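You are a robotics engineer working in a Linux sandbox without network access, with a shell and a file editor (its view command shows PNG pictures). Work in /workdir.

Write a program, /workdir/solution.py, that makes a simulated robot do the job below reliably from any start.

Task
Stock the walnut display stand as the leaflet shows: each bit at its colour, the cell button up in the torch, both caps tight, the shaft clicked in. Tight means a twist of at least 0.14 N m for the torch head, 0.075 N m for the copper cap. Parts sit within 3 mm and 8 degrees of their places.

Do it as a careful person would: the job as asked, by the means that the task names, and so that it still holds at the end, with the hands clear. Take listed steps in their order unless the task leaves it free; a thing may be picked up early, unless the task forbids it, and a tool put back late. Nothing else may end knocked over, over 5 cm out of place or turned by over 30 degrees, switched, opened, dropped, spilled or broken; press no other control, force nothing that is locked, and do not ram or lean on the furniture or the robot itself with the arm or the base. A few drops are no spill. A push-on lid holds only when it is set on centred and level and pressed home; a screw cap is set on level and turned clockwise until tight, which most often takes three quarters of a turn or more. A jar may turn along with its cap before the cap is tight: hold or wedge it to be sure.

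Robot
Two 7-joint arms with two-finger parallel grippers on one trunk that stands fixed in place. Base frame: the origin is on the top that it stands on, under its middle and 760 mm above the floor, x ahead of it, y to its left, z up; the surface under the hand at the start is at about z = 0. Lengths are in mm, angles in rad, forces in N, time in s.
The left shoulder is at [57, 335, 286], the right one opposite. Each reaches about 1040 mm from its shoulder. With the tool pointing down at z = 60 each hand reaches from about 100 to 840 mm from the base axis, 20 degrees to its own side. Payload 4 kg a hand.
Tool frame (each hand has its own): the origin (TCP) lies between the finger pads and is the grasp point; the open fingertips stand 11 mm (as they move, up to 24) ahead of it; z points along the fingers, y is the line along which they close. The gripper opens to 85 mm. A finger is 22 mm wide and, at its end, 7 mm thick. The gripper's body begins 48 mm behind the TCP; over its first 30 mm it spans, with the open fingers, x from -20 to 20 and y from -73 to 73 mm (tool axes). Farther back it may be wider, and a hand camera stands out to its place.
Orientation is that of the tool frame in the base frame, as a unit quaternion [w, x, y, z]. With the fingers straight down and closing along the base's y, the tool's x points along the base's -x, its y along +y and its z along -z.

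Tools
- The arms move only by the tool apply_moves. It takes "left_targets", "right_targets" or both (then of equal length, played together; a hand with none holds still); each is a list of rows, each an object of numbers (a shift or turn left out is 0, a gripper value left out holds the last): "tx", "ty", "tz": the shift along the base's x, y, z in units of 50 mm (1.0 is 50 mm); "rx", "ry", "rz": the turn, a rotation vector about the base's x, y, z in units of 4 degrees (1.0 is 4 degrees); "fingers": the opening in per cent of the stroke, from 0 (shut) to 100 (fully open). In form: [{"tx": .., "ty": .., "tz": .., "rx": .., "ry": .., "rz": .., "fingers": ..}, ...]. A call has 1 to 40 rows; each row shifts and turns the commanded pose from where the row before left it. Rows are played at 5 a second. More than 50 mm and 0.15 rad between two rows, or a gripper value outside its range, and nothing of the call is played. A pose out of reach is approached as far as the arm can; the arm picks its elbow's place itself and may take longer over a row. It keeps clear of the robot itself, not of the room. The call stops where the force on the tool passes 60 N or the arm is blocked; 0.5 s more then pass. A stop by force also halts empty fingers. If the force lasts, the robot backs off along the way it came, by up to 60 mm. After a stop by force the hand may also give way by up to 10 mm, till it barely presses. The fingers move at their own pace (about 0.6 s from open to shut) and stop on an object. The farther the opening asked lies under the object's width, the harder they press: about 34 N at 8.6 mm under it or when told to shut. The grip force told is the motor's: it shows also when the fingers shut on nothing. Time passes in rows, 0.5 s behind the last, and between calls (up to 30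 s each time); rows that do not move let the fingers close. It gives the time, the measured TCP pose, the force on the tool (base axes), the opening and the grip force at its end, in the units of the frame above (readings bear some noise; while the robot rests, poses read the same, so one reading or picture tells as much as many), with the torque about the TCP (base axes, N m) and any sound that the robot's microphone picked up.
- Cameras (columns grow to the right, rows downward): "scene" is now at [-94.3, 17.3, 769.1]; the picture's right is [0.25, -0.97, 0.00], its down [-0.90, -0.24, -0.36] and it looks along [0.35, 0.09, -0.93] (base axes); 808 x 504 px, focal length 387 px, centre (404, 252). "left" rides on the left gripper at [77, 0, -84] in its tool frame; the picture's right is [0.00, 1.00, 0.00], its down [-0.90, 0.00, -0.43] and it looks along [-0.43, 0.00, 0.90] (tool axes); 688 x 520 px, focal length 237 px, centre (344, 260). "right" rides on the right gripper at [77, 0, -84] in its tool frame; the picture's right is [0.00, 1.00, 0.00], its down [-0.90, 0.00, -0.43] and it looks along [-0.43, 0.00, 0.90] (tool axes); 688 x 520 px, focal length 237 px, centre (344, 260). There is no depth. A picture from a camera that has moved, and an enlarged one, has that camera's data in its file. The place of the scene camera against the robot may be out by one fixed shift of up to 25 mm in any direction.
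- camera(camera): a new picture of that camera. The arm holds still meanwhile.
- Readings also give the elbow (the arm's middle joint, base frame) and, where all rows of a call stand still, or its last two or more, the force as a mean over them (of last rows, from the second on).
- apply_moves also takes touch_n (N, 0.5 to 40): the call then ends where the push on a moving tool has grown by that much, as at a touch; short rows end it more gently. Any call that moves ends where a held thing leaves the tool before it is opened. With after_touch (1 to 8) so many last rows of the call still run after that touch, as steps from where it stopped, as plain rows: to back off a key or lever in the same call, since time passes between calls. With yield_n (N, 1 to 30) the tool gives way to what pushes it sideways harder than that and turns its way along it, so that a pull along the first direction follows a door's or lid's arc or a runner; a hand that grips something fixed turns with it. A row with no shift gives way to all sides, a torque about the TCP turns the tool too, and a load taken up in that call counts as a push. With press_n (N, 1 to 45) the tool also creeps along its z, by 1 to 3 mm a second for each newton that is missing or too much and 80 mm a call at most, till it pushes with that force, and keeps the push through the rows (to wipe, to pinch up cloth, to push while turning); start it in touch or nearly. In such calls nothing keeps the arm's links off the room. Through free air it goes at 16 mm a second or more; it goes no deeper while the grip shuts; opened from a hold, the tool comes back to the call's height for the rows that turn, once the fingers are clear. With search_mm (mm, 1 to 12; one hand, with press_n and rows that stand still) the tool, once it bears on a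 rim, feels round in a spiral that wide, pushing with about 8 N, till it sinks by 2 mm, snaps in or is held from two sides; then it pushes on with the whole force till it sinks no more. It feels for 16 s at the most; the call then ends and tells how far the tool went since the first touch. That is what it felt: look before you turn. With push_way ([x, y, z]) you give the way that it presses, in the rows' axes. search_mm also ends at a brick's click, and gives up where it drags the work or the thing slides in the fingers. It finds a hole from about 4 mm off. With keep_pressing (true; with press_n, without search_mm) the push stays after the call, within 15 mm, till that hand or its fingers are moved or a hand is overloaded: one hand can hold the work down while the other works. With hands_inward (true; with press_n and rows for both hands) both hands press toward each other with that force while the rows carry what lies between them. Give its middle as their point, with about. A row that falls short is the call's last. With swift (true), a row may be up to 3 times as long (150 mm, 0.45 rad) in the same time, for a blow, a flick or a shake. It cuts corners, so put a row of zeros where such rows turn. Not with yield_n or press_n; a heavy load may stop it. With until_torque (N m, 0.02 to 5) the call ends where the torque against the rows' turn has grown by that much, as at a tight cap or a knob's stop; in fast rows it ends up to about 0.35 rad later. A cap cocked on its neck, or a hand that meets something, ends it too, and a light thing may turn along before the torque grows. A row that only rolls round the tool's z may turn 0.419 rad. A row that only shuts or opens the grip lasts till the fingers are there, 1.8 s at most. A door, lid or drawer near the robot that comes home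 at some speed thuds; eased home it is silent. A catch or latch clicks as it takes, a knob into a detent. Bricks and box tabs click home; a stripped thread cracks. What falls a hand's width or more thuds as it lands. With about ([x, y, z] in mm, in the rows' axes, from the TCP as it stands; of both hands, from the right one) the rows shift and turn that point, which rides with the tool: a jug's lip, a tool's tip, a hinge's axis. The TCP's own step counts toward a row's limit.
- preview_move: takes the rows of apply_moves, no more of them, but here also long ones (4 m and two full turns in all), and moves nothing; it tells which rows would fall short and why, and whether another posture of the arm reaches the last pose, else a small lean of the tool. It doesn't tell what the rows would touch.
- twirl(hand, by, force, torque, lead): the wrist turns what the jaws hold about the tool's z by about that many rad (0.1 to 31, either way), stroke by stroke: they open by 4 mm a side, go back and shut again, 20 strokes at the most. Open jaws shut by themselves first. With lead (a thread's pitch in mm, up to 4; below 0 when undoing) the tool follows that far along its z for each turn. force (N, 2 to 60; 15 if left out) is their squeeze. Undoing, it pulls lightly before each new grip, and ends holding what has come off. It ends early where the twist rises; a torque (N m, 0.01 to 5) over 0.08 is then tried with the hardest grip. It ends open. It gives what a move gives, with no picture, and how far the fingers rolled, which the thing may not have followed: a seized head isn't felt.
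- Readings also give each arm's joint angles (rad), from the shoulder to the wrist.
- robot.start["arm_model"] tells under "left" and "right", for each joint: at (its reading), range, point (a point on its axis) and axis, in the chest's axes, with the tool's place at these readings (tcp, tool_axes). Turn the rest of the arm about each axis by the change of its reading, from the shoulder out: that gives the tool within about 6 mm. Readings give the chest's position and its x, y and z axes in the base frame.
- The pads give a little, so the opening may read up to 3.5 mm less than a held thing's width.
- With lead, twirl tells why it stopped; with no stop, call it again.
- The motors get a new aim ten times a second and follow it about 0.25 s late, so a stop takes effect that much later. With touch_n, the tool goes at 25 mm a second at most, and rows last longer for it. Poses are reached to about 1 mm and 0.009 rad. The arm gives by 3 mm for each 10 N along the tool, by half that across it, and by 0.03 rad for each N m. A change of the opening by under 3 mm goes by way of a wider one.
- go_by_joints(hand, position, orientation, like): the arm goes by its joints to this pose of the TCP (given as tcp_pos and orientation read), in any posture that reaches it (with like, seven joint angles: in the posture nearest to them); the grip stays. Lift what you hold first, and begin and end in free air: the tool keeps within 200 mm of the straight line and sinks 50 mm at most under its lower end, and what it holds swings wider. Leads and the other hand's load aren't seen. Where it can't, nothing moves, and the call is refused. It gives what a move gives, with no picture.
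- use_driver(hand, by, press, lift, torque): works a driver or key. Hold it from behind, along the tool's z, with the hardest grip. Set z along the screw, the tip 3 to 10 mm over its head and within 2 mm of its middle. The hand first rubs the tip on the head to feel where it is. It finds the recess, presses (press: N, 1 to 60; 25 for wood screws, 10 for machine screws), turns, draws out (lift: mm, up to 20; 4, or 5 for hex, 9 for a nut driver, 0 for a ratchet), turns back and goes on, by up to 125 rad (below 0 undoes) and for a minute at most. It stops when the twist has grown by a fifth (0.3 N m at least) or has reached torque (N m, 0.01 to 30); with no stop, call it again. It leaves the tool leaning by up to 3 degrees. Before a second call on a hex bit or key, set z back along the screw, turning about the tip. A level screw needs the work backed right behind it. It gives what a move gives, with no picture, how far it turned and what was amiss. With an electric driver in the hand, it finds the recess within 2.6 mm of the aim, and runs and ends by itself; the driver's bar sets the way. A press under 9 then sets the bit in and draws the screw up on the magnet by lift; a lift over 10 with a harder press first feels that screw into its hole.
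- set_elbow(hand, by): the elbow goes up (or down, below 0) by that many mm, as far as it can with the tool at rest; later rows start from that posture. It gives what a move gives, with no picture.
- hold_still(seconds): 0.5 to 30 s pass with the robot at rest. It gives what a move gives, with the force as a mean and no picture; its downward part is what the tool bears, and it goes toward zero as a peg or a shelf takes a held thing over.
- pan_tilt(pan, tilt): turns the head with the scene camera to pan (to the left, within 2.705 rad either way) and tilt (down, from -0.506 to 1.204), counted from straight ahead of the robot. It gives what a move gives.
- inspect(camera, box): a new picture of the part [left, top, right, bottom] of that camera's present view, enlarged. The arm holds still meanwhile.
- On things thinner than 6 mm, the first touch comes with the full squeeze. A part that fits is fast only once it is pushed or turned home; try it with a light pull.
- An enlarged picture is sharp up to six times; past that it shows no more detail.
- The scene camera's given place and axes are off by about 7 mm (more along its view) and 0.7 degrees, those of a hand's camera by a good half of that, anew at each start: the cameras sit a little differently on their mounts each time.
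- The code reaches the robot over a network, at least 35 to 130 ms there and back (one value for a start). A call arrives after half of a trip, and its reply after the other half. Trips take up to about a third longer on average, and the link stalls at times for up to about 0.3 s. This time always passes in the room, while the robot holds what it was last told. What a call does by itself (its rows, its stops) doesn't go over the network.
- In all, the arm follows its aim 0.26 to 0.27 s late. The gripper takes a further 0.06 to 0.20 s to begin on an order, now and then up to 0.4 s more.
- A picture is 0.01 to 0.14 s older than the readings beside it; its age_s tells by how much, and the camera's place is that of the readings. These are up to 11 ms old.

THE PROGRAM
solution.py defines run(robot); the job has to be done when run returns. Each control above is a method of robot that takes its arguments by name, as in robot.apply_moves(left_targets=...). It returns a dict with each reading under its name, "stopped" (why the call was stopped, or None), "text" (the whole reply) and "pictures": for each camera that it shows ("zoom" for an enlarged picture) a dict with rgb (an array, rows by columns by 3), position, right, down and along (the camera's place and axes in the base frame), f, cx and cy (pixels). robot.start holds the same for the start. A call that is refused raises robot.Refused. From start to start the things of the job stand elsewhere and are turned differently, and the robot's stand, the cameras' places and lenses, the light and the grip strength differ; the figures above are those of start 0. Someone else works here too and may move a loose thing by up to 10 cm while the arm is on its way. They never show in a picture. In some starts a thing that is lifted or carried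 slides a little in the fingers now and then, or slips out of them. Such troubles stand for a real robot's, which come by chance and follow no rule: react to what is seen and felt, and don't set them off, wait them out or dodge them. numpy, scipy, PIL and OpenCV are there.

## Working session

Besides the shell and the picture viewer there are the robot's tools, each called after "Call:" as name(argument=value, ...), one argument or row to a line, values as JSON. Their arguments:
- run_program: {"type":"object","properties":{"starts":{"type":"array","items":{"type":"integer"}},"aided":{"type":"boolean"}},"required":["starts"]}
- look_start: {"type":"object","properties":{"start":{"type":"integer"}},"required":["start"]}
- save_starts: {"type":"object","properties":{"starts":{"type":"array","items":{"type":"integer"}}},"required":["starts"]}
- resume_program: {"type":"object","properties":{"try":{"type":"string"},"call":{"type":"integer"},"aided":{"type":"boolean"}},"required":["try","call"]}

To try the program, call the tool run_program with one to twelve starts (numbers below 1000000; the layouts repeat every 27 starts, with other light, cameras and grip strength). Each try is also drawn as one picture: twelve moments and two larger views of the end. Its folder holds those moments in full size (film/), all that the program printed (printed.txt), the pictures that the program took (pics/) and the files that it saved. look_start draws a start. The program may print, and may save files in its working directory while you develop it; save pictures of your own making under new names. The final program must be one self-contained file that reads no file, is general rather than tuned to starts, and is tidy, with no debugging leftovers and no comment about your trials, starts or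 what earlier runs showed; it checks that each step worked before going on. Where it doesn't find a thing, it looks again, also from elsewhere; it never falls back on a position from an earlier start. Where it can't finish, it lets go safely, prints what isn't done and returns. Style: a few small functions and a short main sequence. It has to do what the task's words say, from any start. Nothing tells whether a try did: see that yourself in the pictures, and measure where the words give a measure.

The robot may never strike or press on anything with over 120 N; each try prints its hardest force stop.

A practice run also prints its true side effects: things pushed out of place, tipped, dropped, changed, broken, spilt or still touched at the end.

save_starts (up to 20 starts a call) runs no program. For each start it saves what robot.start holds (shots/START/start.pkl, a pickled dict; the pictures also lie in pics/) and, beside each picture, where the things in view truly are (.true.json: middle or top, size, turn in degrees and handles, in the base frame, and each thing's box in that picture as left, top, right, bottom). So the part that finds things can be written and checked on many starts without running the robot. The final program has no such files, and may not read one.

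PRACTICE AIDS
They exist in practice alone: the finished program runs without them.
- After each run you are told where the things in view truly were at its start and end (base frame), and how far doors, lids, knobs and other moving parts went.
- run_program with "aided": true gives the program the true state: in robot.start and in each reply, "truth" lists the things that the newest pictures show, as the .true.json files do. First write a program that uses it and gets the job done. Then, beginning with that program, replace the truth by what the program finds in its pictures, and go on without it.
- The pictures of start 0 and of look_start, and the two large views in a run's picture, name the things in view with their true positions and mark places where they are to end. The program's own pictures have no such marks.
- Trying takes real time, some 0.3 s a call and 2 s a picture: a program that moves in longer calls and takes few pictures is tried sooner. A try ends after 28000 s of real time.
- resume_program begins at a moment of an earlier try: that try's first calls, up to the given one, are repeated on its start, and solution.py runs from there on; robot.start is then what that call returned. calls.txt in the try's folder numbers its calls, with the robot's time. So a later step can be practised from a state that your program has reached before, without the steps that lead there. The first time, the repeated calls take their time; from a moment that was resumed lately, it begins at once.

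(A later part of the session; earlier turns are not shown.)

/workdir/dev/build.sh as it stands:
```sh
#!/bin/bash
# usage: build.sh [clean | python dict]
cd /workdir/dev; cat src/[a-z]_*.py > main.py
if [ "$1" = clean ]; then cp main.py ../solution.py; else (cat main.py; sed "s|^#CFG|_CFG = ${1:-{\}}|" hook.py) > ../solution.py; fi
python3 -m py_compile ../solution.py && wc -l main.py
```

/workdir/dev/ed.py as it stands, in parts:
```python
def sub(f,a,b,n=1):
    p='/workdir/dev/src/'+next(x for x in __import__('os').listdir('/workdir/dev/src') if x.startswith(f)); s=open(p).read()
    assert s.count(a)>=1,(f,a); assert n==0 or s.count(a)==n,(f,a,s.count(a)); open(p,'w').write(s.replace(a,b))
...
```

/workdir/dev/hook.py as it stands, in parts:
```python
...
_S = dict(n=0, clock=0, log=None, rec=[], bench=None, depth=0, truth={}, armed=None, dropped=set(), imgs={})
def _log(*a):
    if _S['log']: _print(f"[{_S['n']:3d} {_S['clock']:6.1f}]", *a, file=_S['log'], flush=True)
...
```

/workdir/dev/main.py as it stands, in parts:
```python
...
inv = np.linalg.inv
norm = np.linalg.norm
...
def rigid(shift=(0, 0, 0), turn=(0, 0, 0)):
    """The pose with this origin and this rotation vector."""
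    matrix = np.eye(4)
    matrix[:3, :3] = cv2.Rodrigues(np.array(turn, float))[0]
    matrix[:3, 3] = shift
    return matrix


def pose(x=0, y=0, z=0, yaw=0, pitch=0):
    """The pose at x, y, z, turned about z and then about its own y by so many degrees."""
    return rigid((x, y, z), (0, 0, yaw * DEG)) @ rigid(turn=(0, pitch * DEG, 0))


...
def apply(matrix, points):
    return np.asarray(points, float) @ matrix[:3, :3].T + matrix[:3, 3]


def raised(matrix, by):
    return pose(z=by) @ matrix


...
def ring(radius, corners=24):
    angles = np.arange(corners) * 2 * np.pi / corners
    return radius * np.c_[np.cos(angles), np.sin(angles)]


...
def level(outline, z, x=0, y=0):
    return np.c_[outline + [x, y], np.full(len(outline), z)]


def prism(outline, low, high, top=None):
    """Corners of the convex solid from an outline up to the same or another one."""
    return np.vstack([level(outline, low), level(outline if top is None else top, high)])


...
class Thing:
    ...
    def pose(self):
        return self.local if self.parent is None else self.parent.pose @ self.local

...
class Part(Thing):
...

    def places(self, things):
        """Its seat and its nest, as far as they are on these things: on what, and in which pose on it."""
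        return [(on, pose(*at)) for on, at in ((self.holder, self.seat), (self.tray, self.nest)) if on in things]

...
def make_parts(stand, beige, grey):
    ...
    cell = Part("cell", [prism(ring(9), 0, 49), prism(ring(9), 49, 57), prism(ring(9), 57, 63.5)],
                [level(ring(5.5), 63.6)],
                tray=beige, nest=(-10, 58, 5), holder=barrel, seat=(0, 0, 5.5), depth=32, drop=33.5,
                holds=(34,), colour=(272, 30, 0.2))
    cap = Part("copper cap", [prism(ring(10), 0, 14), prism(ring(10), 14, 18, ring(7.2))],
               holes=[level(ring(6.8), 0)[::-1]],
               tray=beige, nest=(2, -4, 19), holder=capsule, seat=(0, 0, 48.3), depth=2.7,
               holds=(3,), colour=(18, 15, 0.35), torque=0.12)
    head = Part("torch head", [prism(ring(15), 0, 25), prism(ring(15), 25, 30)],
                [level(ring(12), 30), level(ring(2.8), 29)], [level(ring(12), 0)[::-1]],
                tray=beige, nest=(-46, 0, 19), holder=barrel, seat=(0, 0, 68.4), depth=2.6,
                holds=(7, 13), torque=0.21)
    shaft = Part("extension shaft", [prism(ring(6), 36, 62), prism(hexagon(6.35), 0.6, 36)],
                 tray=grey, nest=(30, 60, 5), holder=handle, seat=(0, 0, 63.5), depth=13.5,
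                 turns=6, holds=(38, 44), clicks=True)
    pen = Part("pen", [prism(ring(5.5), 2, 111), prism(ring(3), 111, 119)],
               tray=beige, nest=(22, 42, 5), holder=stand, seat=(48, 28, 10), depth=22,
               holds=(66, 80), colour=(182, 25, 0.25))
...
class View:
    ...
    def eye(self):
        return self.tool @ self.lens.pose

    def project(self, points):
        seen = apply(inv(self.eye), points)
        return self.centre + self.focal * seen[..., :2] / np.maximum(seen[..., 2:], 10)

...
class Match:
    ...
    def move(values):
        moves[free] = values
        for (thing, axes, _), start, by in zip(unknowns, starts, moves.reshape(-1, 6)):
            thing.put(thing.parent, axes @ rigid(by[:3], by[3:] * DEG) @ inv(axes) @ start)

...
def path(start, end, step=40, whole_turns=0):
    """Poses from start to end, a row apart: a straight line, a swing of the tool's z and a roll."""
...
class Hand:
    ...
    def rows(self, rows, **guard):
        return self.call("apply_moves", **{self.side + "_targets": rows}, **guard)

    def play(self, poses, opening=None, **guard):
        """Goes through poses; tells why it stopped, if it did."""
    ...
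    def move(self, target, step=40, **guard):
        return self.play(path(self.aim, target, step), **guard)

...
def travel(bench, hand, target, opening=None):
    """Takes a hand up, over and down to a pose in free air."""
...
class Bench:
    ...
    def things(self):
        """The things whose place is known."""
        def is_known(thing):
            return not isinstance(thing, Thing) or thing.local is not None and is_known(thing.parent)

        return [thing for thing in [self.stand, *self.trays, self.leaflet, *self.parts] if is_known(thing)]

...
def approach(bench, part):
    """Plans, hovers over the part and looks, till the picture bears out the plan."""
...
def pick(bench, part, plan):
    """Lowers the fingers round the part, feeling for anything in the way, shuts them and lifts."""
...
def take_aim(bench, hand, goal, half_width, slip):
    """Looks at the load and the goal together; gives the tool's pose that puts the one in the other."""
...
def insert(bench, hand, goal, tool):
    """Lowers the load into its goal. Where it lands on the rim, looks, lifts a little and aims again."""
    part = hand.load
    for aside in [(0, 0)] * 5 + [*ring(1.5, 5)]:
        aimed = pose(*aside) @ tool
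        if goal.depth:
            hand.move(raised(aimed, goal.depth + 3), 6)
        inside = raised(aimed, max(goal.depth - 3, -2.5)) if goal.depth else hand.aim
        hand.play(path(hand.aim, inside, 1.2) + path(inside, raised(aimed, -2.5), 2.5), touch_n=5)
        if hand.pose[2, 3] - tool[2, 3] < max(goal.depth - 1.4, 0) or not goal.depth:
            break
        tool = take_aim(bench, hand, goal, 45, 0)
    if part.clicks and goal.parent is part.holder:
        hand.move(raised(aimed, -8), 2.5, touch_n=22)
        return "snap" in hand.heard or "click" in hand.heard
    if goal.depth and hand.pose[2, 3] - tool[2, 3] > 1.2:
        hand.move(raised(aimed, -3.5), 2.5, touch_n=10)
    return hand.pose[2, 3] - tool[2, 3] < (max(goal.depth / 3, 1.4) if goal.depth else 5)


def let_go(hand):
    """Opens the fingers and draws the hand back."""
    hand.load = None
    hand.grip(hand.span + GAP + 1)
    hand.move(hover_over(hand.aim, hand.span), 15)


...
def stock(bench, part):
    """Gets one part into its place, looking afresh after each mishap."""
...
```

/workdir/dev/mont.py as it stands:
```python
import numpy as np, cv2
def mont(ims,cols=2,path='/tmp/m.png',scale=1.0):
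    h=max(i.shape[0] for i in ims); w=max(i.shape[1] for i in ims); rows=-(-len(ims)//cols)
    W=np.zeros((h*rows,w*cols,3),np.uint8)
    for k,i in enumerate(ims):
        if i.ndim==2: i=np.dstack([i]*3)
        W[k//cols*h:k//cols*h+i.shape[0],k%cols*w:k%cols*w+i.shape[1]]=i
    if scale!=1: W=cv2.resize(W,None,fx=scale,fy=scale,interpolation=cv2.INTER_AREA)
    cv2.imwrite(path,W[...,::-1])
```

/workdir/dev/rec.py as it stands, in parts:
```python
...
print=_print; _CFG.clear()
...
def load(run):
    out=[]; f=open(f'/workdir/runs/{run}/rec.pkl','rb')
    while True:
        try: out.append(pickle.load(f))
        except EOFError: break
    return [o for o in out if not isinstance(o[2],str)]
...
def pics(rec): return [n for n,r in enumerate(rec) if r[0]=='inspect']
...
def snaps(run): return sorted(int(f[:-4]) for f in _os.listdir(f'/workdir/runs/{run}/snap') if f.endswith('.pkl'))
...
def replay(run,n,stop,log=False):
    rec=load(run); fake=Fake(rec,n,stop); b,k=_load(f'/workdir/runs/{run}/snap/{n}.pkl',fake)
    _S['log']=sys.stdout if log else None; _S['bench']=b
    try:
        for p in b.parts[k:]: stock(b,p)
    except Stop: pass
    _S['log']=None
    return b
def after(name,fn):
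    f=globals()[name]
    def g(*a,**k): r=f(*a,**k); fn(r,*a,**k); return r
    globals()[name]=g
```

View /tmp/o.png

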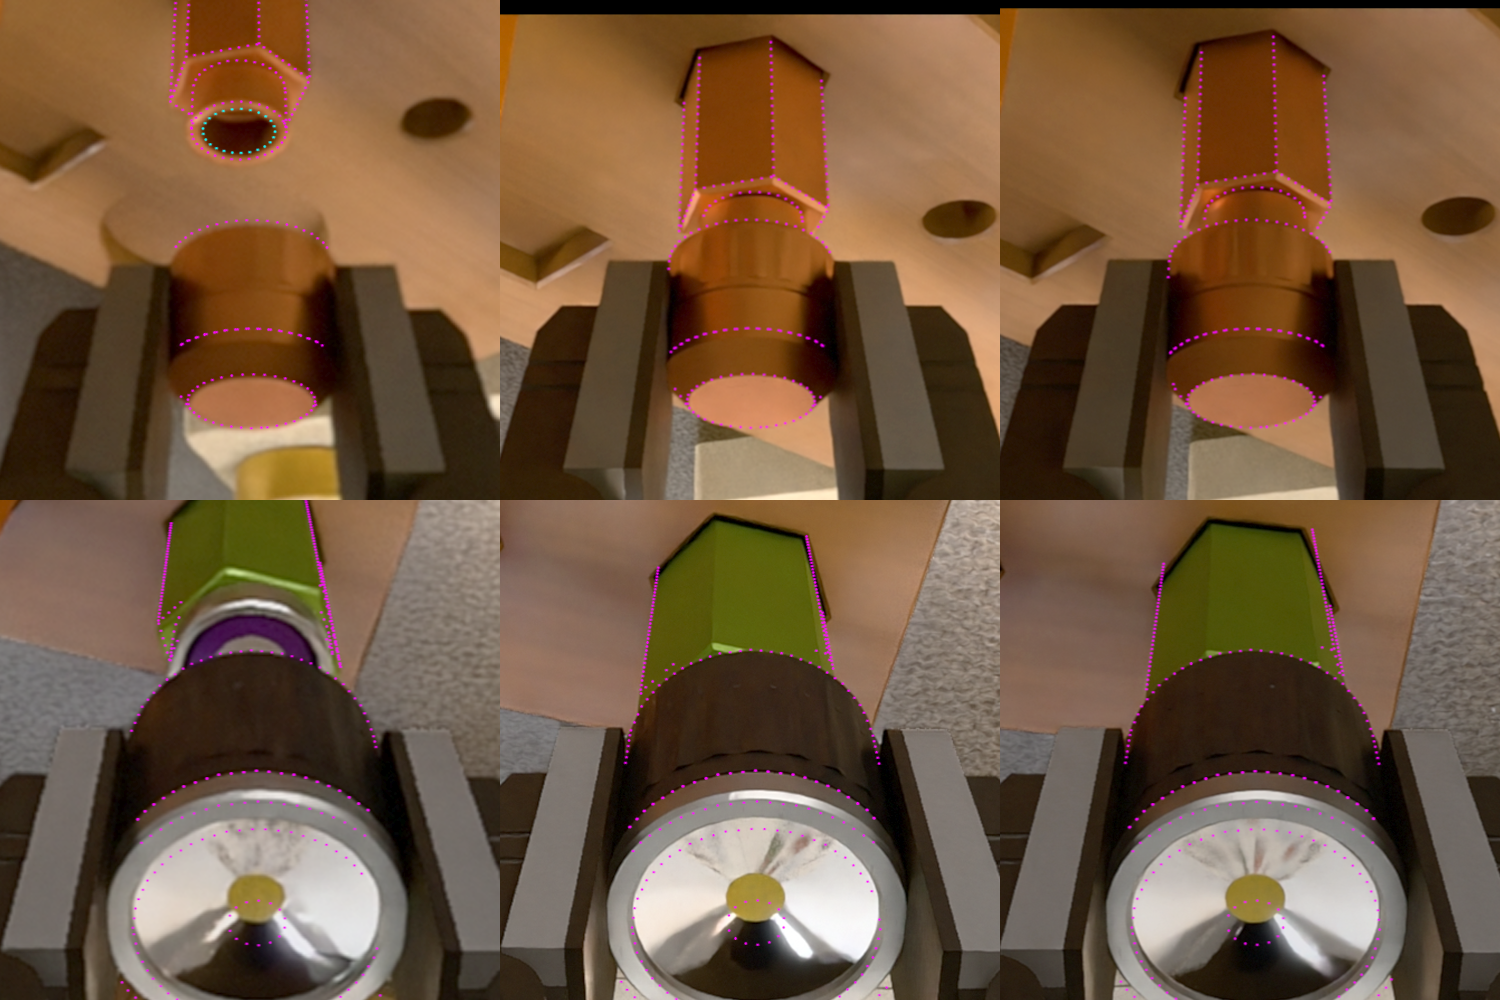

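```bash
cd /workdir/dev; sed -n '1,/^def fit_load/p' src/b_vision.py
```

```text
# ---------------------------------------------------------------- vision

def reported_pose(picture):
    axes = np.c_[picture["right"], picture["down"], picture["along"]]
    return rigid(picture["position"], Rotation.from_matrix(axes).as_rotvec())


class View:
    """A picture of a hand's camera."""

    def __init__(self, picture, lens, opening):
        self.focal, self.centre = picture["f"], np.array([picture["cx"], picture["cy"]]) - 0.5
        self.reported, self.lens, self.opening = reported_pose(picture), lens, round(opening)
        self.rgb = cv2.GaussianBlur(np.asarray(picture["rgb"], np.float32), (0, 0), 0.8)
        self.size = np.array(self.rgb.shape[1::-1])

    @property
    def tool(self):
        return self.lens.tool_at(self.reported)

    @property
    def eye(self):
        return self.tool @ self.lens.pose

    def project(self, points):
        seen = apply(inv(self.eye), points)
        return self.centre + self.focal * seen[..., :2] / np.maximum(seen[..., 2:], 10)

    def shows(self, point, margin=0):
        return np.all(np.abs(self.project(point) - self.size / 2) < self.size / 2 - margin)

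    def spots(self, z):
        """The points at height z that the pixels show."""
        slopes = (np.indices(self.size).T - self.centre) / self.focal
        rays = np.insert(slopes, 2, 1, axis=2) @ self.eye[:3, :3].T
        return self.eye[:3, 3] + rays * (z - self.eye[2, 3]) / rays[..., 2:]

    def sample(self, image, pixels):
        flat = pixels.reshape(len(pixels), -1, 2).astype(np.float32)
        values = cv2.remap(image, flat, None, cv2.INTER_LINEAR, borderMode=cv2.BORDER_REPLICATE)
        return values.reshape(pixels.shape[:-1] + image.shape[2:])

    def mask(self, solids, grow=0):
        """The pixels that convex solids cover."""
        mask = np.zeros(self.rgb.shape[:2], np.uint8)
        for solid in solids:
            depths = apply(inv(self.eye), solid)[:, 2] - 15
            near, far = np.nonzero((depths[:, None] <= 0) & (depths > 0))
            cuts = solid[near] + (solid[far] - solid[near]) * (depths[near] / (depths[near] - depths[far]))[:, None]
            if depths.max() > 0:
                pixels = self.project(np.vstack([solid[depths > 0], cuts]))
                cv2.fillConvexPoly(mask, cv2.convexHull(np.round(pixels * 4).astype(np.int32)), 1, shift=2)
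        widen = cv2.dilate if grow > 0 else cv2.erode
        return widen(mask, np.ones((2 * abs(grow) + 1,) * 2, np.uint8)) > 0

    def covers(self, mask, pixels):
        """Which pixels lie under the mask or outside the picture."""
        inside = np.clip(pixels, 4, self.size - 5)
        column, row = np.round(inside).astype(int).T
        return mask[row, column] | np.any(inside != pixels, axis=1)

    def robot(self):
        """The robot's own solids that may be in view."""
        return [apply(self.tool, corners.reshape(-1, 3)) for corners, _ in hand_solids(self.opening)[:10]] + TRUNK


def solids_of(things):
    return [apply(thing.pose, solid) for thing in things for solid in thing.solids]


def board_solids(things):
    return solids_of(thing for thing in things if thing.lines and not isinstance(thing, Part))


def sides_of(loops):
    """The straight pieces of closed lines, as pairs of ends."""
    return np.vstack([np.empty((0, 2, 3)), *(np.stack([loop, np.roll(loop, -1, 0)], 1) for loop in loops)])


def dotted(sides, step):
    """Points along straight pieces, and the pieces' directions."""
    spans = sides[:, 1] - sides[:, 0]
    ends = np.cumsum(norm(spans, axis=1))
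    marks = np.arange(step / 2, ends.max(initial=0), step)
    side = np.searchsorted(ends, marks)
    directions = unit(spans[side])
    return sides[side, 1] - (ends[side] - marks)[:, None] * directions, directions


def prism_edges(solid, eye):
    """The edges of a prism that face an eye; of a round one's sides, only the two outermost."""
    low, high = np.split(solid, 2)
    axis = high.mean(0) - low.mean(0)
    front = np.sum(np.cross(np.roll(low, -1, 0) - low, high - low) * (eye - low), axis=1) > 0
    upright = front | np.roll(front, 1) if len(low) <= 6 else front != np.roll(front, 1)
    return np.vstack([sides_of([low])[front | (axis @ (eye - low[0]) < 0)],
                      sides_of([high])[front | (axis @ (eye - high[0]) > 0)], np.stack([low, high], 1)[upright]])


def faces_eye(loop, eye):
    return eye[2] > loop[:, 2].max() if loop[:, 2].any() else eye[2] < 0


def behind(view, board, points):
    """Which points the face of the stand, a tray or the leaflet hides."""
    face = apply(board.pose, (board.lines + board.holes)[0])
    normal = np.cross(face[1] - face[0], face[2] - face[1])
    beyond = ((points - face[0]) @ normal) * ((view.eye[:3, 3] - face[0]) @ normal) < 0
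    return beyond & view.covers(view.mask([face]), view.project(points)) if beyond.any() else beyond


def visible_edges(view, thing, others):
    """Points on the thing's edges that the view shows: own place, direction, and whether a hole's."""
    where, eye, is_part = thing.pose, view.eye[:3, 3], isinstance(thing, Part)
    own_eye, step = apply(inv(where), eye), 1.2 if is_part else 2.5
    groups = [(*dotted(sides_of([loop for loop in loops if faces_eye(loop, own_eye)]), step), is_hole)
              for loops, is_hole in ((thing.lines, False), (thing.holes, True))]
    solids = sorted(thing.solids, key=lambda solid: abs(solid[:, 2].mean() - own_eye[2])) if is_part else []
    for k, solid in enumerate(solids):
        points, directions = dotted(prism_edges(solid, own_eye), step)
        front = view.mask([apply(where, nearer) for nearer in solids[:k]], -1)
        shown = ~view.covers(front, view.project(apply(where, points)))
        groups.append((points[shown], directions[shown], False))
    points, directions = (np.vstack([group[k] for group in groups]) for k in (0, 1))
    is_hole = np.repeat([group[2] for group in groups], [len(group[0]) for group in groups])
    placed = apply(where, points)
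    nearer = [other for other in others if other is not thing and isinstance(other, Part) and (
        not is_part or other.parent is thing or other is not thing.parent
        and norm(other.middle - eye) < norm(thing.middle - eye))]
    hidden = view.covers(view.mask(view.robot() + solids_of(nearer), 4), view.project(placed))
    for other in others if is_part else ():
        if not isinstance(other, Part):
            hidden |= behind(view, other, placed)
        elif other is thing.parent:
            hidden |= placed[:, 2] < apply(other.pose, other.corners)[:, 2].max()
    return points[~hidden], directions[~hidden], is_hole[~hidden]


def edge_strength(inner, outer, brightness, is_hole):
    """How marked the steps between pairs of colours are; at a hole's rim, only steps out of the dark."""
    step = (outer - inner) / np.sqrt(brightness + 15)
    grey = step.mean(2, keepdims=True)
    return np.where(is_hole[:, None], np.sqrt(3) * grey[..., 0], norm(grey + 2 * (step - grey), axis=2))


def bearings(view, thing, points, directions):
    """For points on edges: the picture's directions along and across, and its pixels per mm."""
    placed = apply(thing.pose, points)
    along = unit(view.project(apply(thing.pose, points + directions)) - view.project(placed))
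    return along, np.c_[-along[:, 1], along[:, 0]], view.focal / apply(inv(view.eye), placed)[:, 2]


class Match:
    """The edges in a picture that lie within reach of a thing's own."""

    def __init__(self, view, thing, others, reach):
        self.view, self.thing = view, thing
        points, directions, is_hole = visible_edges(view, thing, others)
        self.count, self.points, self.clarity = len(points), points[:0], np.zeros(0)
        if self.count < 8:
            return
        pixels = view.project(apply(thing.pose, points))
        along, outward, scale = bearings(view, thing, points, directions)
        steps = np.arange(-int(2 * reach * np.median(scale)) - 3, int(2 * reach * np.median(scale)) + 4) / 2
        strip = sum(view.sample(view.rgb, (pixels + k * along)[:, None] + steps[:, None] * outward[:, None])
                    for k in (-2, -1, 0, 1, 2)) / 5
        slope = edge_strength(strip[:, :-2], strip[:, 2:], strip.mean((1, 2), keepdims=True), is_hole)
        steps = steps[1:-1]
        peak = (slope * np.exp(-0.5 * (steps / scale[:, None] / reach) ** 2))[:, 1:-1].argmax(1) + 1
        before, top, after = (slope[np.arange(len(peak)), peak + k] for k in (-1, 0, 1))
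        offset = steps[peak] + np.clip(0.25 * (before - after) / np.minimum(before - 2 * top + after, -1e-6), -0.5, 0.5)
        found = (top >= before) & (top >= after) & (top > 0.15)
        self.points, self.outward, self.scale = points[found], outward[found], scale[found]
        self.pixels = (pixels + offset[:, None] * outward)[found]
        self.clarity = top[found] / (top[found] + 0.6)

    def errors(self):
        """How far the model's edges are from the picture's."""
        if not len(self.points):
            return np.zeros(0)
        pixels = self.view.project(apply(self.thing.pose, self.points))
        return np.sum((pixels - self.pixels) * self.outward, axis=1) / self.scale


def adjust(pairs, unknowns, others, reaches, matches=None):
    """Moves things till their edges fall on those in the pictures.

    pairs are (view, thing); unknowns are (thing, axes to move in, spread along and about each).
    Matches that are given serve for the first round.
    """
    starts = [thing.pose for thing, _, _ in unknowns]
    spreads = np.concatenate([spread for _, _, spread in unknowns]).astype(float)
    free, moves = spreads > 0, np.zeros(len(spreads))

    def move(values):
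        moves[free] = values
        for (thing, axes, _), start, by in zip(unknowns, starts, moves.reshape(-1, 6)):
            thing.put(thing.parent, axes @ rigid(by[:3], by[3:] * DEG) @ inv(axes) @ start)

    def errors(values):
        move(values)
        off = np.concatenate([match.errors() * match.clarity for match in matches]) / (0.2 * reach)
        return np.r_[np.sign(off) * np.sqrt(np.log1p(off ** 2)), values / spreads[free]]

    for reach in reaches:
        matches = matches or [Match(view, thing, others, reach) for view, thing in pairs]
        move(least_squares(errors, moves[free], max_nfev=8).x)
        matches = None


def tally(views, things, others):
    """How many points on the things' visible edges the pictures bear out, and how many there are."""
    total = count = 0
    for view, thing in itertools.product(views, things):
        match = Match(view, thing, others, 1.5)
        if len(match.points):
            total += np.sum(match.clarity / (1 + (match.errors() * match.scale / (1 + 0.3 * match.scale)) ** 4))
        count += match.count
    return total, count


def support(views, things, others):
    """The share of the things' visible edges that the pictures bear out, from 0 to 1."""
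    total, count = tally(views, things, others)
    return total / (count + 10)


def hunt(views, thing, others, shifts, yaws=(0,)):
    """Gives a thing that one of the shifts and turns at which the pictures show most of its edges."""
    start, centre = thing.pose, rigid(apply(thing.pose, thing.solids[0].mean(0)))
    grain, fits = np.sort(norm(shifts - shifts[0], axis=1))[1], []
    for yaw in yaws:
        thing.put(thing.parent, centre @ pose(yaw=yaw) @ inv(centre) @ start)
        votes, count = -norm(shifts, axis=1) / 100, 10
        for view in views:
            points, directions, is_hole = visible_edges(view, thing, others)
            if len(points):
                _, outward, scale = bearings(view, thing, points, directions)
                pixels = view.project(apply(thing.pose, points)[:, None] + shifts)
                across = (outward * np.maximum(0.6 * grain * scale, 1)[:, None])[:, None]
                inner, outer = view.sample(view.rgb, pixels - across), view.sample(view.rgb, pixels + across)
                strength = np.maximum(edge_strength(inner, outer, outer.mean(2, keepdims=True), is_hole), 0)
                votes, count = votes + np.sum(strength / (strength + 2), axis=0), count + len(points)
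        fits.append((votes.max() / count, rigid(shifts[votes.argmax()]) @ thing.pose))
    thing.put(thing.parent, max(fits, key=lambda fit: fit[0])[1])


def slide(views, thing, others, reaches, spread=20, riders=()):
    """Fits a thing that may have shifted and turned a little on the level; gives its support."""
    centre = apply(thing.pose, thing.solids[0].mean(0))
    turning = spread * 50 / np.ptp(solids_of([thing])[0][:, :2], axis=0).max()
    adjust(list(itertools.product(views, [thing, *riders])),
           [(thing, rigid(centre), (spread, spread, 0, 0, 0, turning))], others, reaches)
    return support(views, [thing, *riders], others)


def refit(views, part, others, reach):
    """Fits a part that is within reach of where it is thought to be; gives its support."""
    yaws = (0,) if part.parent else range(-9, 10, 3)
    hunt(views, part, others, level(np.mgrid[-9:10, -9:10].reshape(2, -1).T * reach / 9, 0), yaws)
    return slide(views, part, others, (1.2, 0.8), 2 if part.parent is None else 0.7)


def fit_load(view, part, others, slip):
```

```bash
cd /workdir/dev; cat ed.py; python3 - <<'E'
from ed import *
sub('b','''    nearer = [other for other in others if other is not thing and isinstance(other, Part) and (
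        not is_part or other.parent is thing or other is not thing.parent
        and norm(other.middle - eye) < norm(thing.middle - eye))]
''','''    nearer = [other for other in others if isinstance(other, Part) and may_hide(other, thing, eye)]
''')
sub('b','''def visible_edges(view, thing, others):''','''def may_hide(part, thing, eye):
    """Whether a part may be in front of a thing."""
    if not isinstance(thing, Part):
        return True
    if part.parent is thing:
        return part.heights.max() > thing.heights.max()
    return part is not thing.parent and norm(part.middle - eye) < norm(thing.middle - eye)


def visible_edges(view, thing, others):''')
sub('a','''    def places(self, things):''','''    @property
    def heights(self):
        return apply(self.pose, self.corners)[:, 2]

    def places(self, things):''')
E
grep -n 'corners)\[:, 2\]' src/*.py; ./build.sh "{'maxbad':10}"
cat > a.py <<'E'
exec(open('rec.py').read())
ims=[]
def grab(run,s,stop,n):
    got={}
    f=globals()['support']
    def g(views,things,others):
        r=f(views,things,others)
        if _S['n']==n and things[0].name=='torch head': got.update(v=views[0],T=things[0].pose)
        return r
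    globals()['support']=g; b=replay(run,s,stop); globals()['support']=f
    return got['v'],got['T']
V=[grab('020_start65',176,183,181),grab('020_start65',176,188,187),grab('020_start65',263,288,287)] if 0 else None
rec=load('020_start65'); print([n for n in pics(rec) if 176<n<292], snaps('020_start65'))
E
python3 a.py
```

```text
def sub(f,a,b,n=1):
    p='/workdir/dev/src/'+next(x for x in __import__('os').listdir('/workdir/dev/src') if x.startswith(f)); s=open(p).read()
    assert s.count(a)>=1,(f,a); assert n==0 or s.count(a)==n,(f,a,s.count(a)); open(p,'w').write(s.replace(a,b))
def func(f,name,new):
    """replace the top-level def/class `name` (with its decorators) by new"""
    import re
    p='/workdir/dev/src/'+next(x for x in __import__('os').listdir('/workdir/dev/src') if x.startswith(f)); s=open(p).read()
    m=re.search(r'^(@.*\n)*(def|class) '+name+r'\b',s,re.M); assert m,name
    e=re.search(r'\n\n\n(?=\S)',s[m.end():]); end=m.end()+e.end() if e else len(s)
    new=new.strip('\n'); open(p,'w').write(s[:m.start()]+(new+('\n\n\n' if e else '\n') if new else '')+s[end:])
src/a_model.py:145:        return apply(self.pose, self.corners)[:, 2]
src/b_vision.py:142:            hidden |= placed[:, 2] < apply(other.pose, other.corners)[:, 2].max()
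src/b_vision.py:295:    lowest = apply(part.pose, part.corners)[:, 2].min()
src/b_vision.py:528:        sunk = max(floor - apply(part.pose, part.corners)[:, 2].min() - 1.5, 0)
src/d_plan.py:163:        yield Goal(part.tray, pose(*part.nest), 19 - apply(pose(*part.nest), part.corners)[:, 2].min())
src/e_job.py:184:        lowest = apply(flat, part.corners)[:, 2].min()
src/e_job.py:349:    heights, tips = apply(part.pose, part.corners)[:, 2], apply(tool, hand_points(round(span)))[:, 2].min()
src/e_job.py:370:    mouth[2] = apply(goal.pose, hand.load.corners)[:, 2].min() + goal.depth
src/e_job.py:447:    sunk = solids_of([part.parent])[0][:, 2].max() - apply(part.pose, part.corners)[:, 2].min() if part.parent else 0
1929 main.py
[181, 187, 190, 193, 196, 199, 202, 205, 208, 211, 214, 217, 221, 224, 227, 232, 242, 243, 246, 247, 250, 251, 254, 259, 260, 266, 272, 276, 281, 287, 290] [40, 59, 77, 95, 113, 134, 176, 238, 361, 378, 394, 410, 439, 459, 477, 499, 522, 538, 554, 576]
```

```bash
cd /workdir/dev; python3 - <<'E'
from ed import *
sub('b','placed[:, 2] < apply(other.pose, other.corners)[:, 2].max()','placed[:, 2] < other.heights.max()')
sub('b','lowest = apply(part.pose, part.corners)[:, 2].min()','lowest = part.heights.min()')
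sub('b','floor - apply(part.pose, part.corners)[:, 2].min() - 1.5','floor - part.heights.min() - 1.5')
sub('e','heights, tips = apply(part.pose, part.corners)[:, 2], ','heights, tips = part.heights, ')
sub('e','.max() - apply(part.pose, part.corners)[:, 2].min() if','.max() - part.heights.min() if')
E
./build.sh "{'maxbad':10}"
cat > a.py <<'E'
exec(open('rec.py').read())
got={}
def note(r,views,things,others):
    if things[0].name=='torch head': got.setdefault((run,_S['n']),(views[0],things[0].pose))
after('support',note)
for run,s,e in (('020_start65',176,188),('020_start61',None,None),('020_start63',262,275)):
    if s is None: s=snaps(run)[6]; e=s+13
    replay(run,s,e)
print(list(got)); ims=[]
for (v,T) in got.values():
    c=apply(T,[0,0,24]); x,y=v.project(c); s=v.focal/norm(v.eye[:3,3]-c); S=500; k=S/(s*40)
    im=cv2.warpAffine(v.raw,np.float32([[k,0,S/2-x*k],[0,k,S/2-y*k]]),(S,S),flags=cv2.INTER_CUBIC)
    for r,z,col in ((15,0,(255,0,255)),(15,25,(255,0,255)),(15,29,(255,0,0)),(14.2,30,(0,255,0)),(12.8,30,(0,255,255)),(3.2,26,(0,0,255))):
        a=np.arange(0,6.28,.15); P=(v.project(apply(T,np.c_[r*np.cos(a),r*np.sin(a),0*a+z]))-[x,y])*k+S/2
        for p in P: cv2.circle(im,tuple((p*16).astype(int)),16,col,-1,cv2.LINE_AA,4)
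    ims.append(im)
mont(ims[:6],3,'/tmp/o.png')
E
python3 a.py
```

```text
1929 main.py
[('020_start65', 181), ('020_start65', 187), ('020_start61', 165), ('020_start63', 269)]
```

View /tmp/o.png

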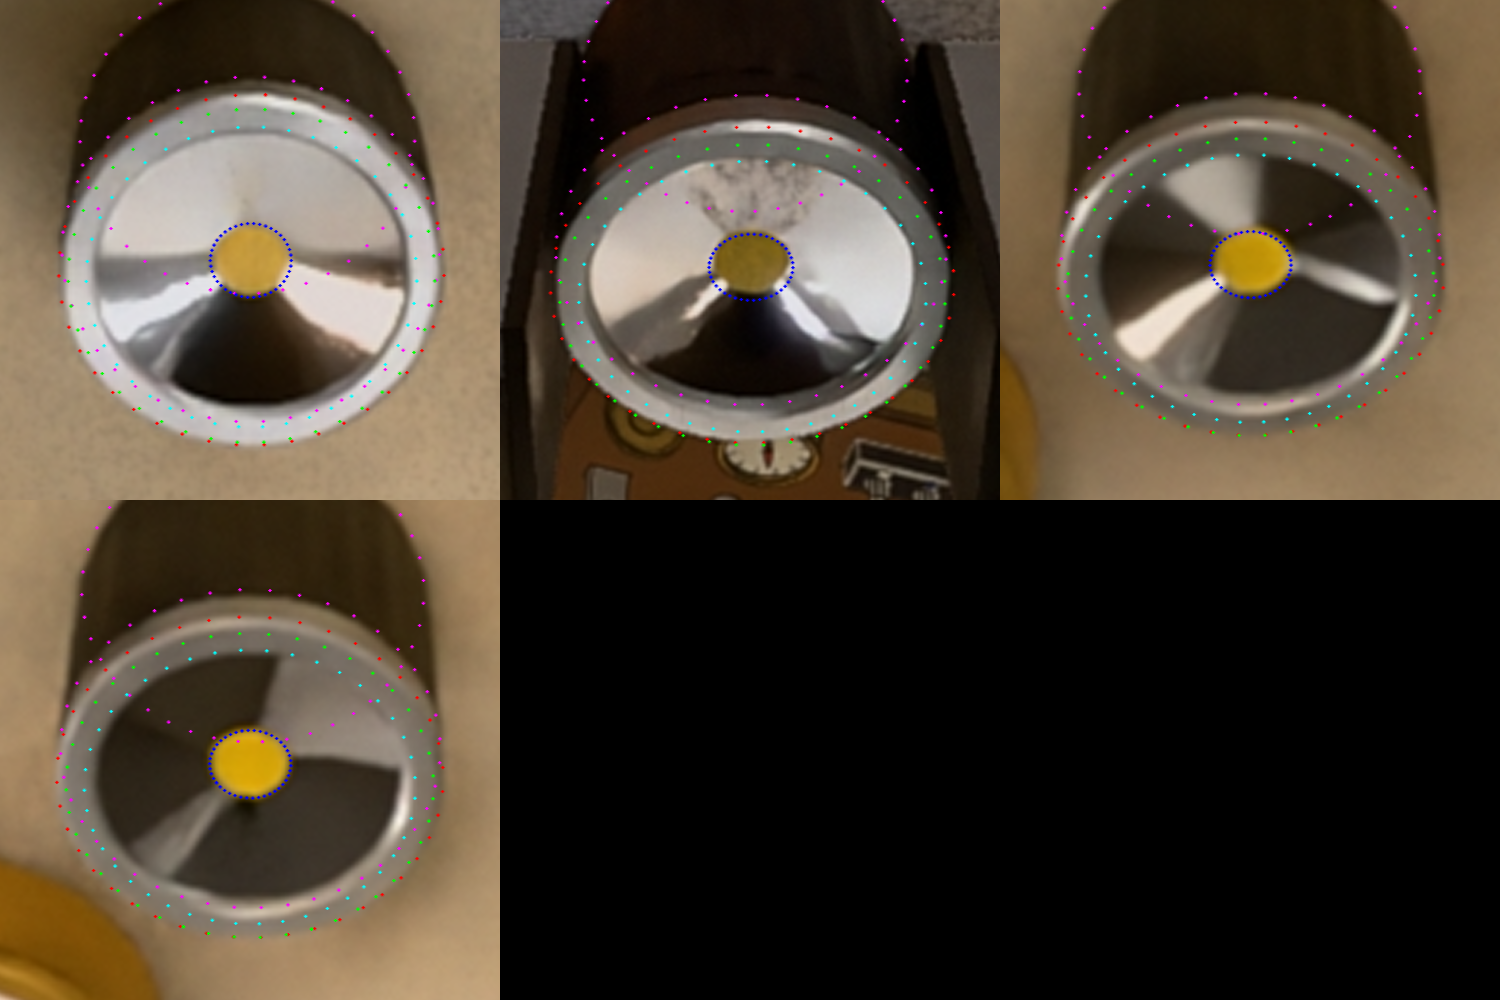

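```bash
cd /workdir/dev; python3 - <<'E'
from ed import *
sub('a','''prism(ring(15), 25, 30)],
                [level(ring(12), 30), level(ring(2.8), 29)], ''','''prism(ring(15), 25, 29.5)],
                [level(ring(12.2), 28.8), level(ring(3.1), 26)], ''')
sub('e','''        hand.play(path(hand.aim, inside, 1.2)''','''        hand.play(path(hand.aim, inside, 1.2)''')
E
cat > x_cap.py <<'E'
def nudge(hand, tool):
    hand.move(raised(tool, 6.5))
    start = hand.aim
    held = hand.move(start @ pose(y=6), 2, touch_n=3)
    went = (inv(start) @ hand.pose)[1, 3]
    hand.move(start)
    return bool(held), round(went, 1)

def touch(hand, tool):
    hand.move(raised(tool, -2.5), 1.2, touch_n=4)
    return round(hand.pose[2, 3] - tool[2, 3], 1)

def m_peck(hand, tool, k):
    poses = []
    for j in range(13):
        a = 2.4 * (j + 13 * k); r = 1.3 * np.sqrt((j + .3) / 13)
        at = pose(r * np.cos(a), r * np.sin(a)) @ tool
        poses += [raised(at, 4.2), raised(at, 0.5), raised(at, -0.8)]
    hand.play(poses + [raised(tool, 4.2)])

def m_search(hand, tool, k):
    touch(hand, tool)
    hand.rows([{}] * 3, press_n=10, search_mm=5, push_way=[0, 0, -1])

def m_drag(hand, tool, k):
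    z = touch(hand, tool)
    poses = []
    for j in range(39):
        a = .9 * j; r = min(1 + j / 8, 4.5)
        poses.append(pose(r * np.cos(a), r * np.sin(a), z - 1.2) @ tool)
    hand.play(poses + [raised(tool, z - 1.2)])

def trials(bench, part, count):
    rng = _S['rng']
    plan = approach(bench, part); pick(bench, part, plan); hand, goal = plan.hand, plan.goal
    travel(bench, hand, raised(goal.pose @ inv(part.local), goal.depth + 20))
    tool = take_aim(bench, hand, goal, 100, 10)
    for t in range(count):
        hand.move(raised(tool, 9), 6)
        tool = take_aim(bench, hand, goal, 45, 0)
        e = rng.uniform(.5, 1.5); a = rng.uniform(0, 6.28); aimed = pose(e * np.cos(a), e * np.sin(a)) @ tool
        method = [m_peck, m_search, m_drag][t % 3]; t0 = _S['clock']; res = []
        hand.move(raised(aimed, 5.7), 6); z0 = touch(hand, aimed); caught, went = nudge(hand, aimed); res.append((z0, caught, went))
        for k in range(2):
            if caught: break
            hand.move(raised(aimed, 4.2))
            method(hand, aimed, k); hand.move(raised(aimed, 4.5)); z = touch(hand, aimed); caught, went = nudge(hand, aimed); res.append((z, caught, went))
        _log('TRIAL', part.name, method.__name__, f'e {e:.1f}', res, f"{_S['clock'] - t0:.0f}s")
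        axis = rigid(goal.pose[:3, 3]); turned = 0
        while caught and turned < 100:
            about = lambda d, z: raised(axis @ pose(yaw=d) @ inv(axis) @ tool, z)
            hand.play([about(turned, 3)] + [about(turned + d, 3) for d in range(5, 31, 5)]); turned += 30
            caught, went = nudge(hand, about(turned, 0)); _log('UNDO', turned, caught, went)
        if caught: break
        if turned: hand.play([about(turned, 10)] + [about(d, 10) for d in range(turned - 6, -1, -6)])
    hand.move(raised(hand.aim, -8), 2, touch_n=4); let_go(hand); part.parent, part.local = goal.parent, goal.local

def experiment(bench):
    for k in (0, 2, 3): stock(bench, bench.parts[k])
    for k in (4, 5): trials(bench, bench.parts[k], 9)
E
./build.sh "{'maxbad':3,'only':[],'exp':'x_cap.py'}"; grep -n "exec(open" hook.py | cut -c1-150
```

```text
1929 main.py
122:            if 'exp' in _CFG: exec(open('/workdir/dev/' + _CFG['exp']).read(), globals()); experiment(bench)
```

Call:
run_program(
  starts=[63,65,0],
)

```text
start 63: the program ran to its end; ended at 806 s after 479 calls; force stops 0; side effects: none; picture: runs/021_start63/film.png
truly, at the start (base frame, mm): walnut display stand middle [244.0, -6.0, 16.0], turned -63.0 degrees; torch barrel middle [329.0, -205.0, 41.0], turned -90.0 degrees; driver handle middle [398.0, 244.0, 39.0], turned -17.0 degrees; copper capsule middle [269.0, -301.0, 31.0], turned -90.0 degrees; pocket pen middle [315.0, -277.0, 65.0], turned -90.0 degrees; mini pry bar middle [335.0, -305.0, 55.0], turned -90.0 degrees; purple cell middle [437.0, -284.0, 33.0], turned -4.0 degrees; bit rail middle [210.0, 225.0, 27.0], turned -90.0 degrees; long red bit middle [251.0, 225.0, 30.0], turned -90.0 degrees; long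 orange bit middle [289.0, 183.0, 30.0], turned -90.0 degrees; long yellow bit middle [289.0, 267.0, 30.0], turned -90.0 degrees; long green bit middle [251.0, 267.0, 30.0], turned -90.0 degrees; long blue bit middle [289.0, 225.0, 30.0], turned -90.0 degrees; long white bit middle [251.0, 183.0, 30.0], turned -90.0 degrees; brass compass middle [217.0, -221.0, 28.0], turned -90.0 degrees; brass token middle [215.0, -292.0, 23.0], turned -90.0 degrees
truly, at the end (base frame, mm): walnut display stand middle [242.0, -6.0, 16.0], turned -62.0 degrees; torch barrel middle [220.0, 97.0, 46.0], turned -63.0 degrees; driver handle middle [398.0, 244.0, 39.0], turned -17.0 degrees; copper capsule middle [267.0, 7.0, 36.0], turned -118.0 degrees; pocket pen middle [315.0, -277.0, 65.0], turned -90.0 degrees; mini pry bar middle [335.0, -305.0, 55.0], turned -90.0 degrees; purple cell middle [220.0, 98.0, 48.0], turned 65.0 degrees; bit rail middle [210.0, 225.0, 27.0], turned -90.0 degrees; long red bit middle [251.0, 225.0, 30.0], turned -90.0 degrees; long orange bit middle [289.0, 183.0, 30.0], turned -90.0 degrees; long yellow bit middle [289.0, 267.0, 30.0], turned -90.0 degrees; long green bit middle [251.0, 267.0, 30.0], turned -90.0 degrees; long blue bit middle [289.0, 225.0, 30.0], turned -90.0 degrees; long white bit middle [251.0, 183.0, 30.0], turned -90.0 degrees; brass compass middle [217.0, -220.0, 28.0], turned -90.0 degrees; brass token middle [215.0, -290.0, 23.0], turned -90.0 degrees

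start 65: the program ran to its end; ended at 908 s after 507 calls; force stops 0; side effects: none; picture: runs/021_start65/film.png
truly, at the start (base frame, mm): walnut display stand middle [184.0, -23.0, 16.0], turned -101.0 degrees; torch barrel middle [327.0, -247.0, 36.0], turned 30.0 degrees; driver handle middle [416.0, 255.0, 39.0], turned 26.0 degrees; copper capsule middle [219.0, -301.0, 31.0], turned -90.0 degrees; pocket pen middle [265.0, -277.0, 65.0], turned -90.0 degrees; mini pry bar middle [285.0, -305.0, 55.0], turned -90.0 degrees; purple cell middle [373.0, -285.0, 33.0], turned 104.0 degrees; bit rail middle [142.0, 224.0, 27.0], turned -87.0 degrees; long red bit middle [183.0, 227.0, 30.0], turned -87.0 degrees; long orange bit middle [223.0, 187.0, 30.0], turned -87.0 degrees; long yellow bit middle [219.0, 270.0, 30.0], turned -87.0 degrees; long blue bit middle [221.0, 228.0, 30.0], turned -87.0 degrees; long white bit middle [185.0, 185.0, 30.0], turned -87.0 degrees; brass compass middle [167.0, -221.0, 28.0], turned -90.0 degrees; brass token middle [165.0, -292.0, 23.0], turned -90.0 degrees; torch head middle [223.0, -209.0, 34.0], turned -90.0 degrees
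truly, at the end (base frame, mm): walnut display stand middle [177.0, -19.0, 16.0], turned -97.0 degrees; torch barrel middle [218.0, 79.0, 46.0], turned 26.0 degrees; driver handle middle [416.0, 255.0, 39.0], turned 26.0 degrees; copper capsule middle [205.0, -23.0, 36.0], turned -97.0 degrees; pocket pen middle [265.0, -277.0, 65.0], turned -90.0 degrees; mini pry bar middle [285.0, -305.0, 55.0], turned -90.0 degrees; bit rail middle [142.0, 224.0, 27.0], turned -87.0 degrees; long red bit middle [183.0, 227.0, 30.0], turned -87.0 degrees; long orange bit middle [223.0, 187.0, 30.0], turned -87.0 degrees; long yellow bit middle [219.0, 270.0, 30.0], turned -87.0 degrees; long blue bit middle [221.0, 228.0, 30.0], turned -87.0 degrees; long white bit middle [185.0, 185.0, 30.0], turned -87.0 degrees; brass compass middle [167.0, -221.0, 28.0], turned -90.0 degrees; brass token middle [165.0, -292.0, 23.0], turned -90.0 degrees; torch head middle [223.0, 80.0, 94.0], turned 59.0 degrees; extension shaft middle [266.0, 201.0, 36.0], turned -87.0 degrees

start 0: the program ran to its end; ended at 866 s after 479 calls; force stops 0; side effects: none; picture: runs/021_start0/film.png
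truly, at the start (base frame, mm): walnut display stand middle [248.0, 17.0, 16.0], turned -93.0 degrees; torch barrel middle [329.0, -155.0, 41.0], turned -90.0 degrees; driver handle middle [313.0, 297.0, 44.0], turned -80.0 degrees; copper capsule middle [247.0, -290.0, 26.0], turned 109.0 degrees; pocket pen middle [315.0, -227.0, 65.0], turned -90.0 degrees; mini pry bar middle [335.0, -255.0, 55.0], turned -90.0 degrees; purple cell middle [477.0, -236.0, 33.0], turned 121.0 degrees; bit rail middle [198.0, 244.0, 27.0], turned -80.0 degrees; long red bit middle [238.0, 251.0, 30.0], turned -80.0 degrees; long orange bit middle [283.0, 217.0, 30.0], turned -80.0 degrees; long yellow bit middle [268.0, 299.0, 30.0], turned -80.0 degrees; long green bit middle [231.0, 293.0, 30.0], turned -80.0 degrees; long blue bit middle [275.0, 258.0, 30.0], turned -80.0 degrees; long white bit middle [245.0, 210.0, 30.0], turned -80.0 degrees; brass compass middle [217.0, -171.0, 28.0], turned -90.0 degrees; brass token middle [215.0, -242.0, 23.0], turned -90.0 degrees
truly, at the end (base frame, mm): walnut display stand middle [247.0, 17.0, 16.0], turned -92.0 degrees; torch barrel middle [279.0, 118.0, 46.0], turned -91.0 degrees; driver handle middle [313.0, 297.0, 44.0], turned -80.0 degrees; copper capsule middle [275.0, 16.0, 36.0], turned 90.0 degrees; pocket pen middle [315.0, -227.0, 65.0], turned -90.0 degrees; mini pry bar middle [335.0, -255.0, 55.0], turned -90.0 degrees; purple cell middle [279.0, 118.0, 48.0], turned 157.0 degrees; bit rail middle [198.0, 244.0, 27.0], turned -80.0 degrees; long red bit middle [238.0, 251.0, 30.0], turned -80.0 degrees; long orange bit middle [283.0, 217.0, 30.0], turned -80.0 degrees; long yellow bit middle [268.0, 299.0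, 30.0], turned -80.0 degrees; long green bit middle [231.0, 293.0, 30.0], turned -80.0 degrees; long blue bit middle [275.0, 258.0, 30.0], turned -80.0 degrees; long white bit middle [245.0, 210.0, 30.0], turned -80.0 degrees; brass compass middle [217.0, -171.0, 28.0], turned -90.0 degrees; brass token middle [215.0, -242.0, 23.0], turned -90.0 degrees
```

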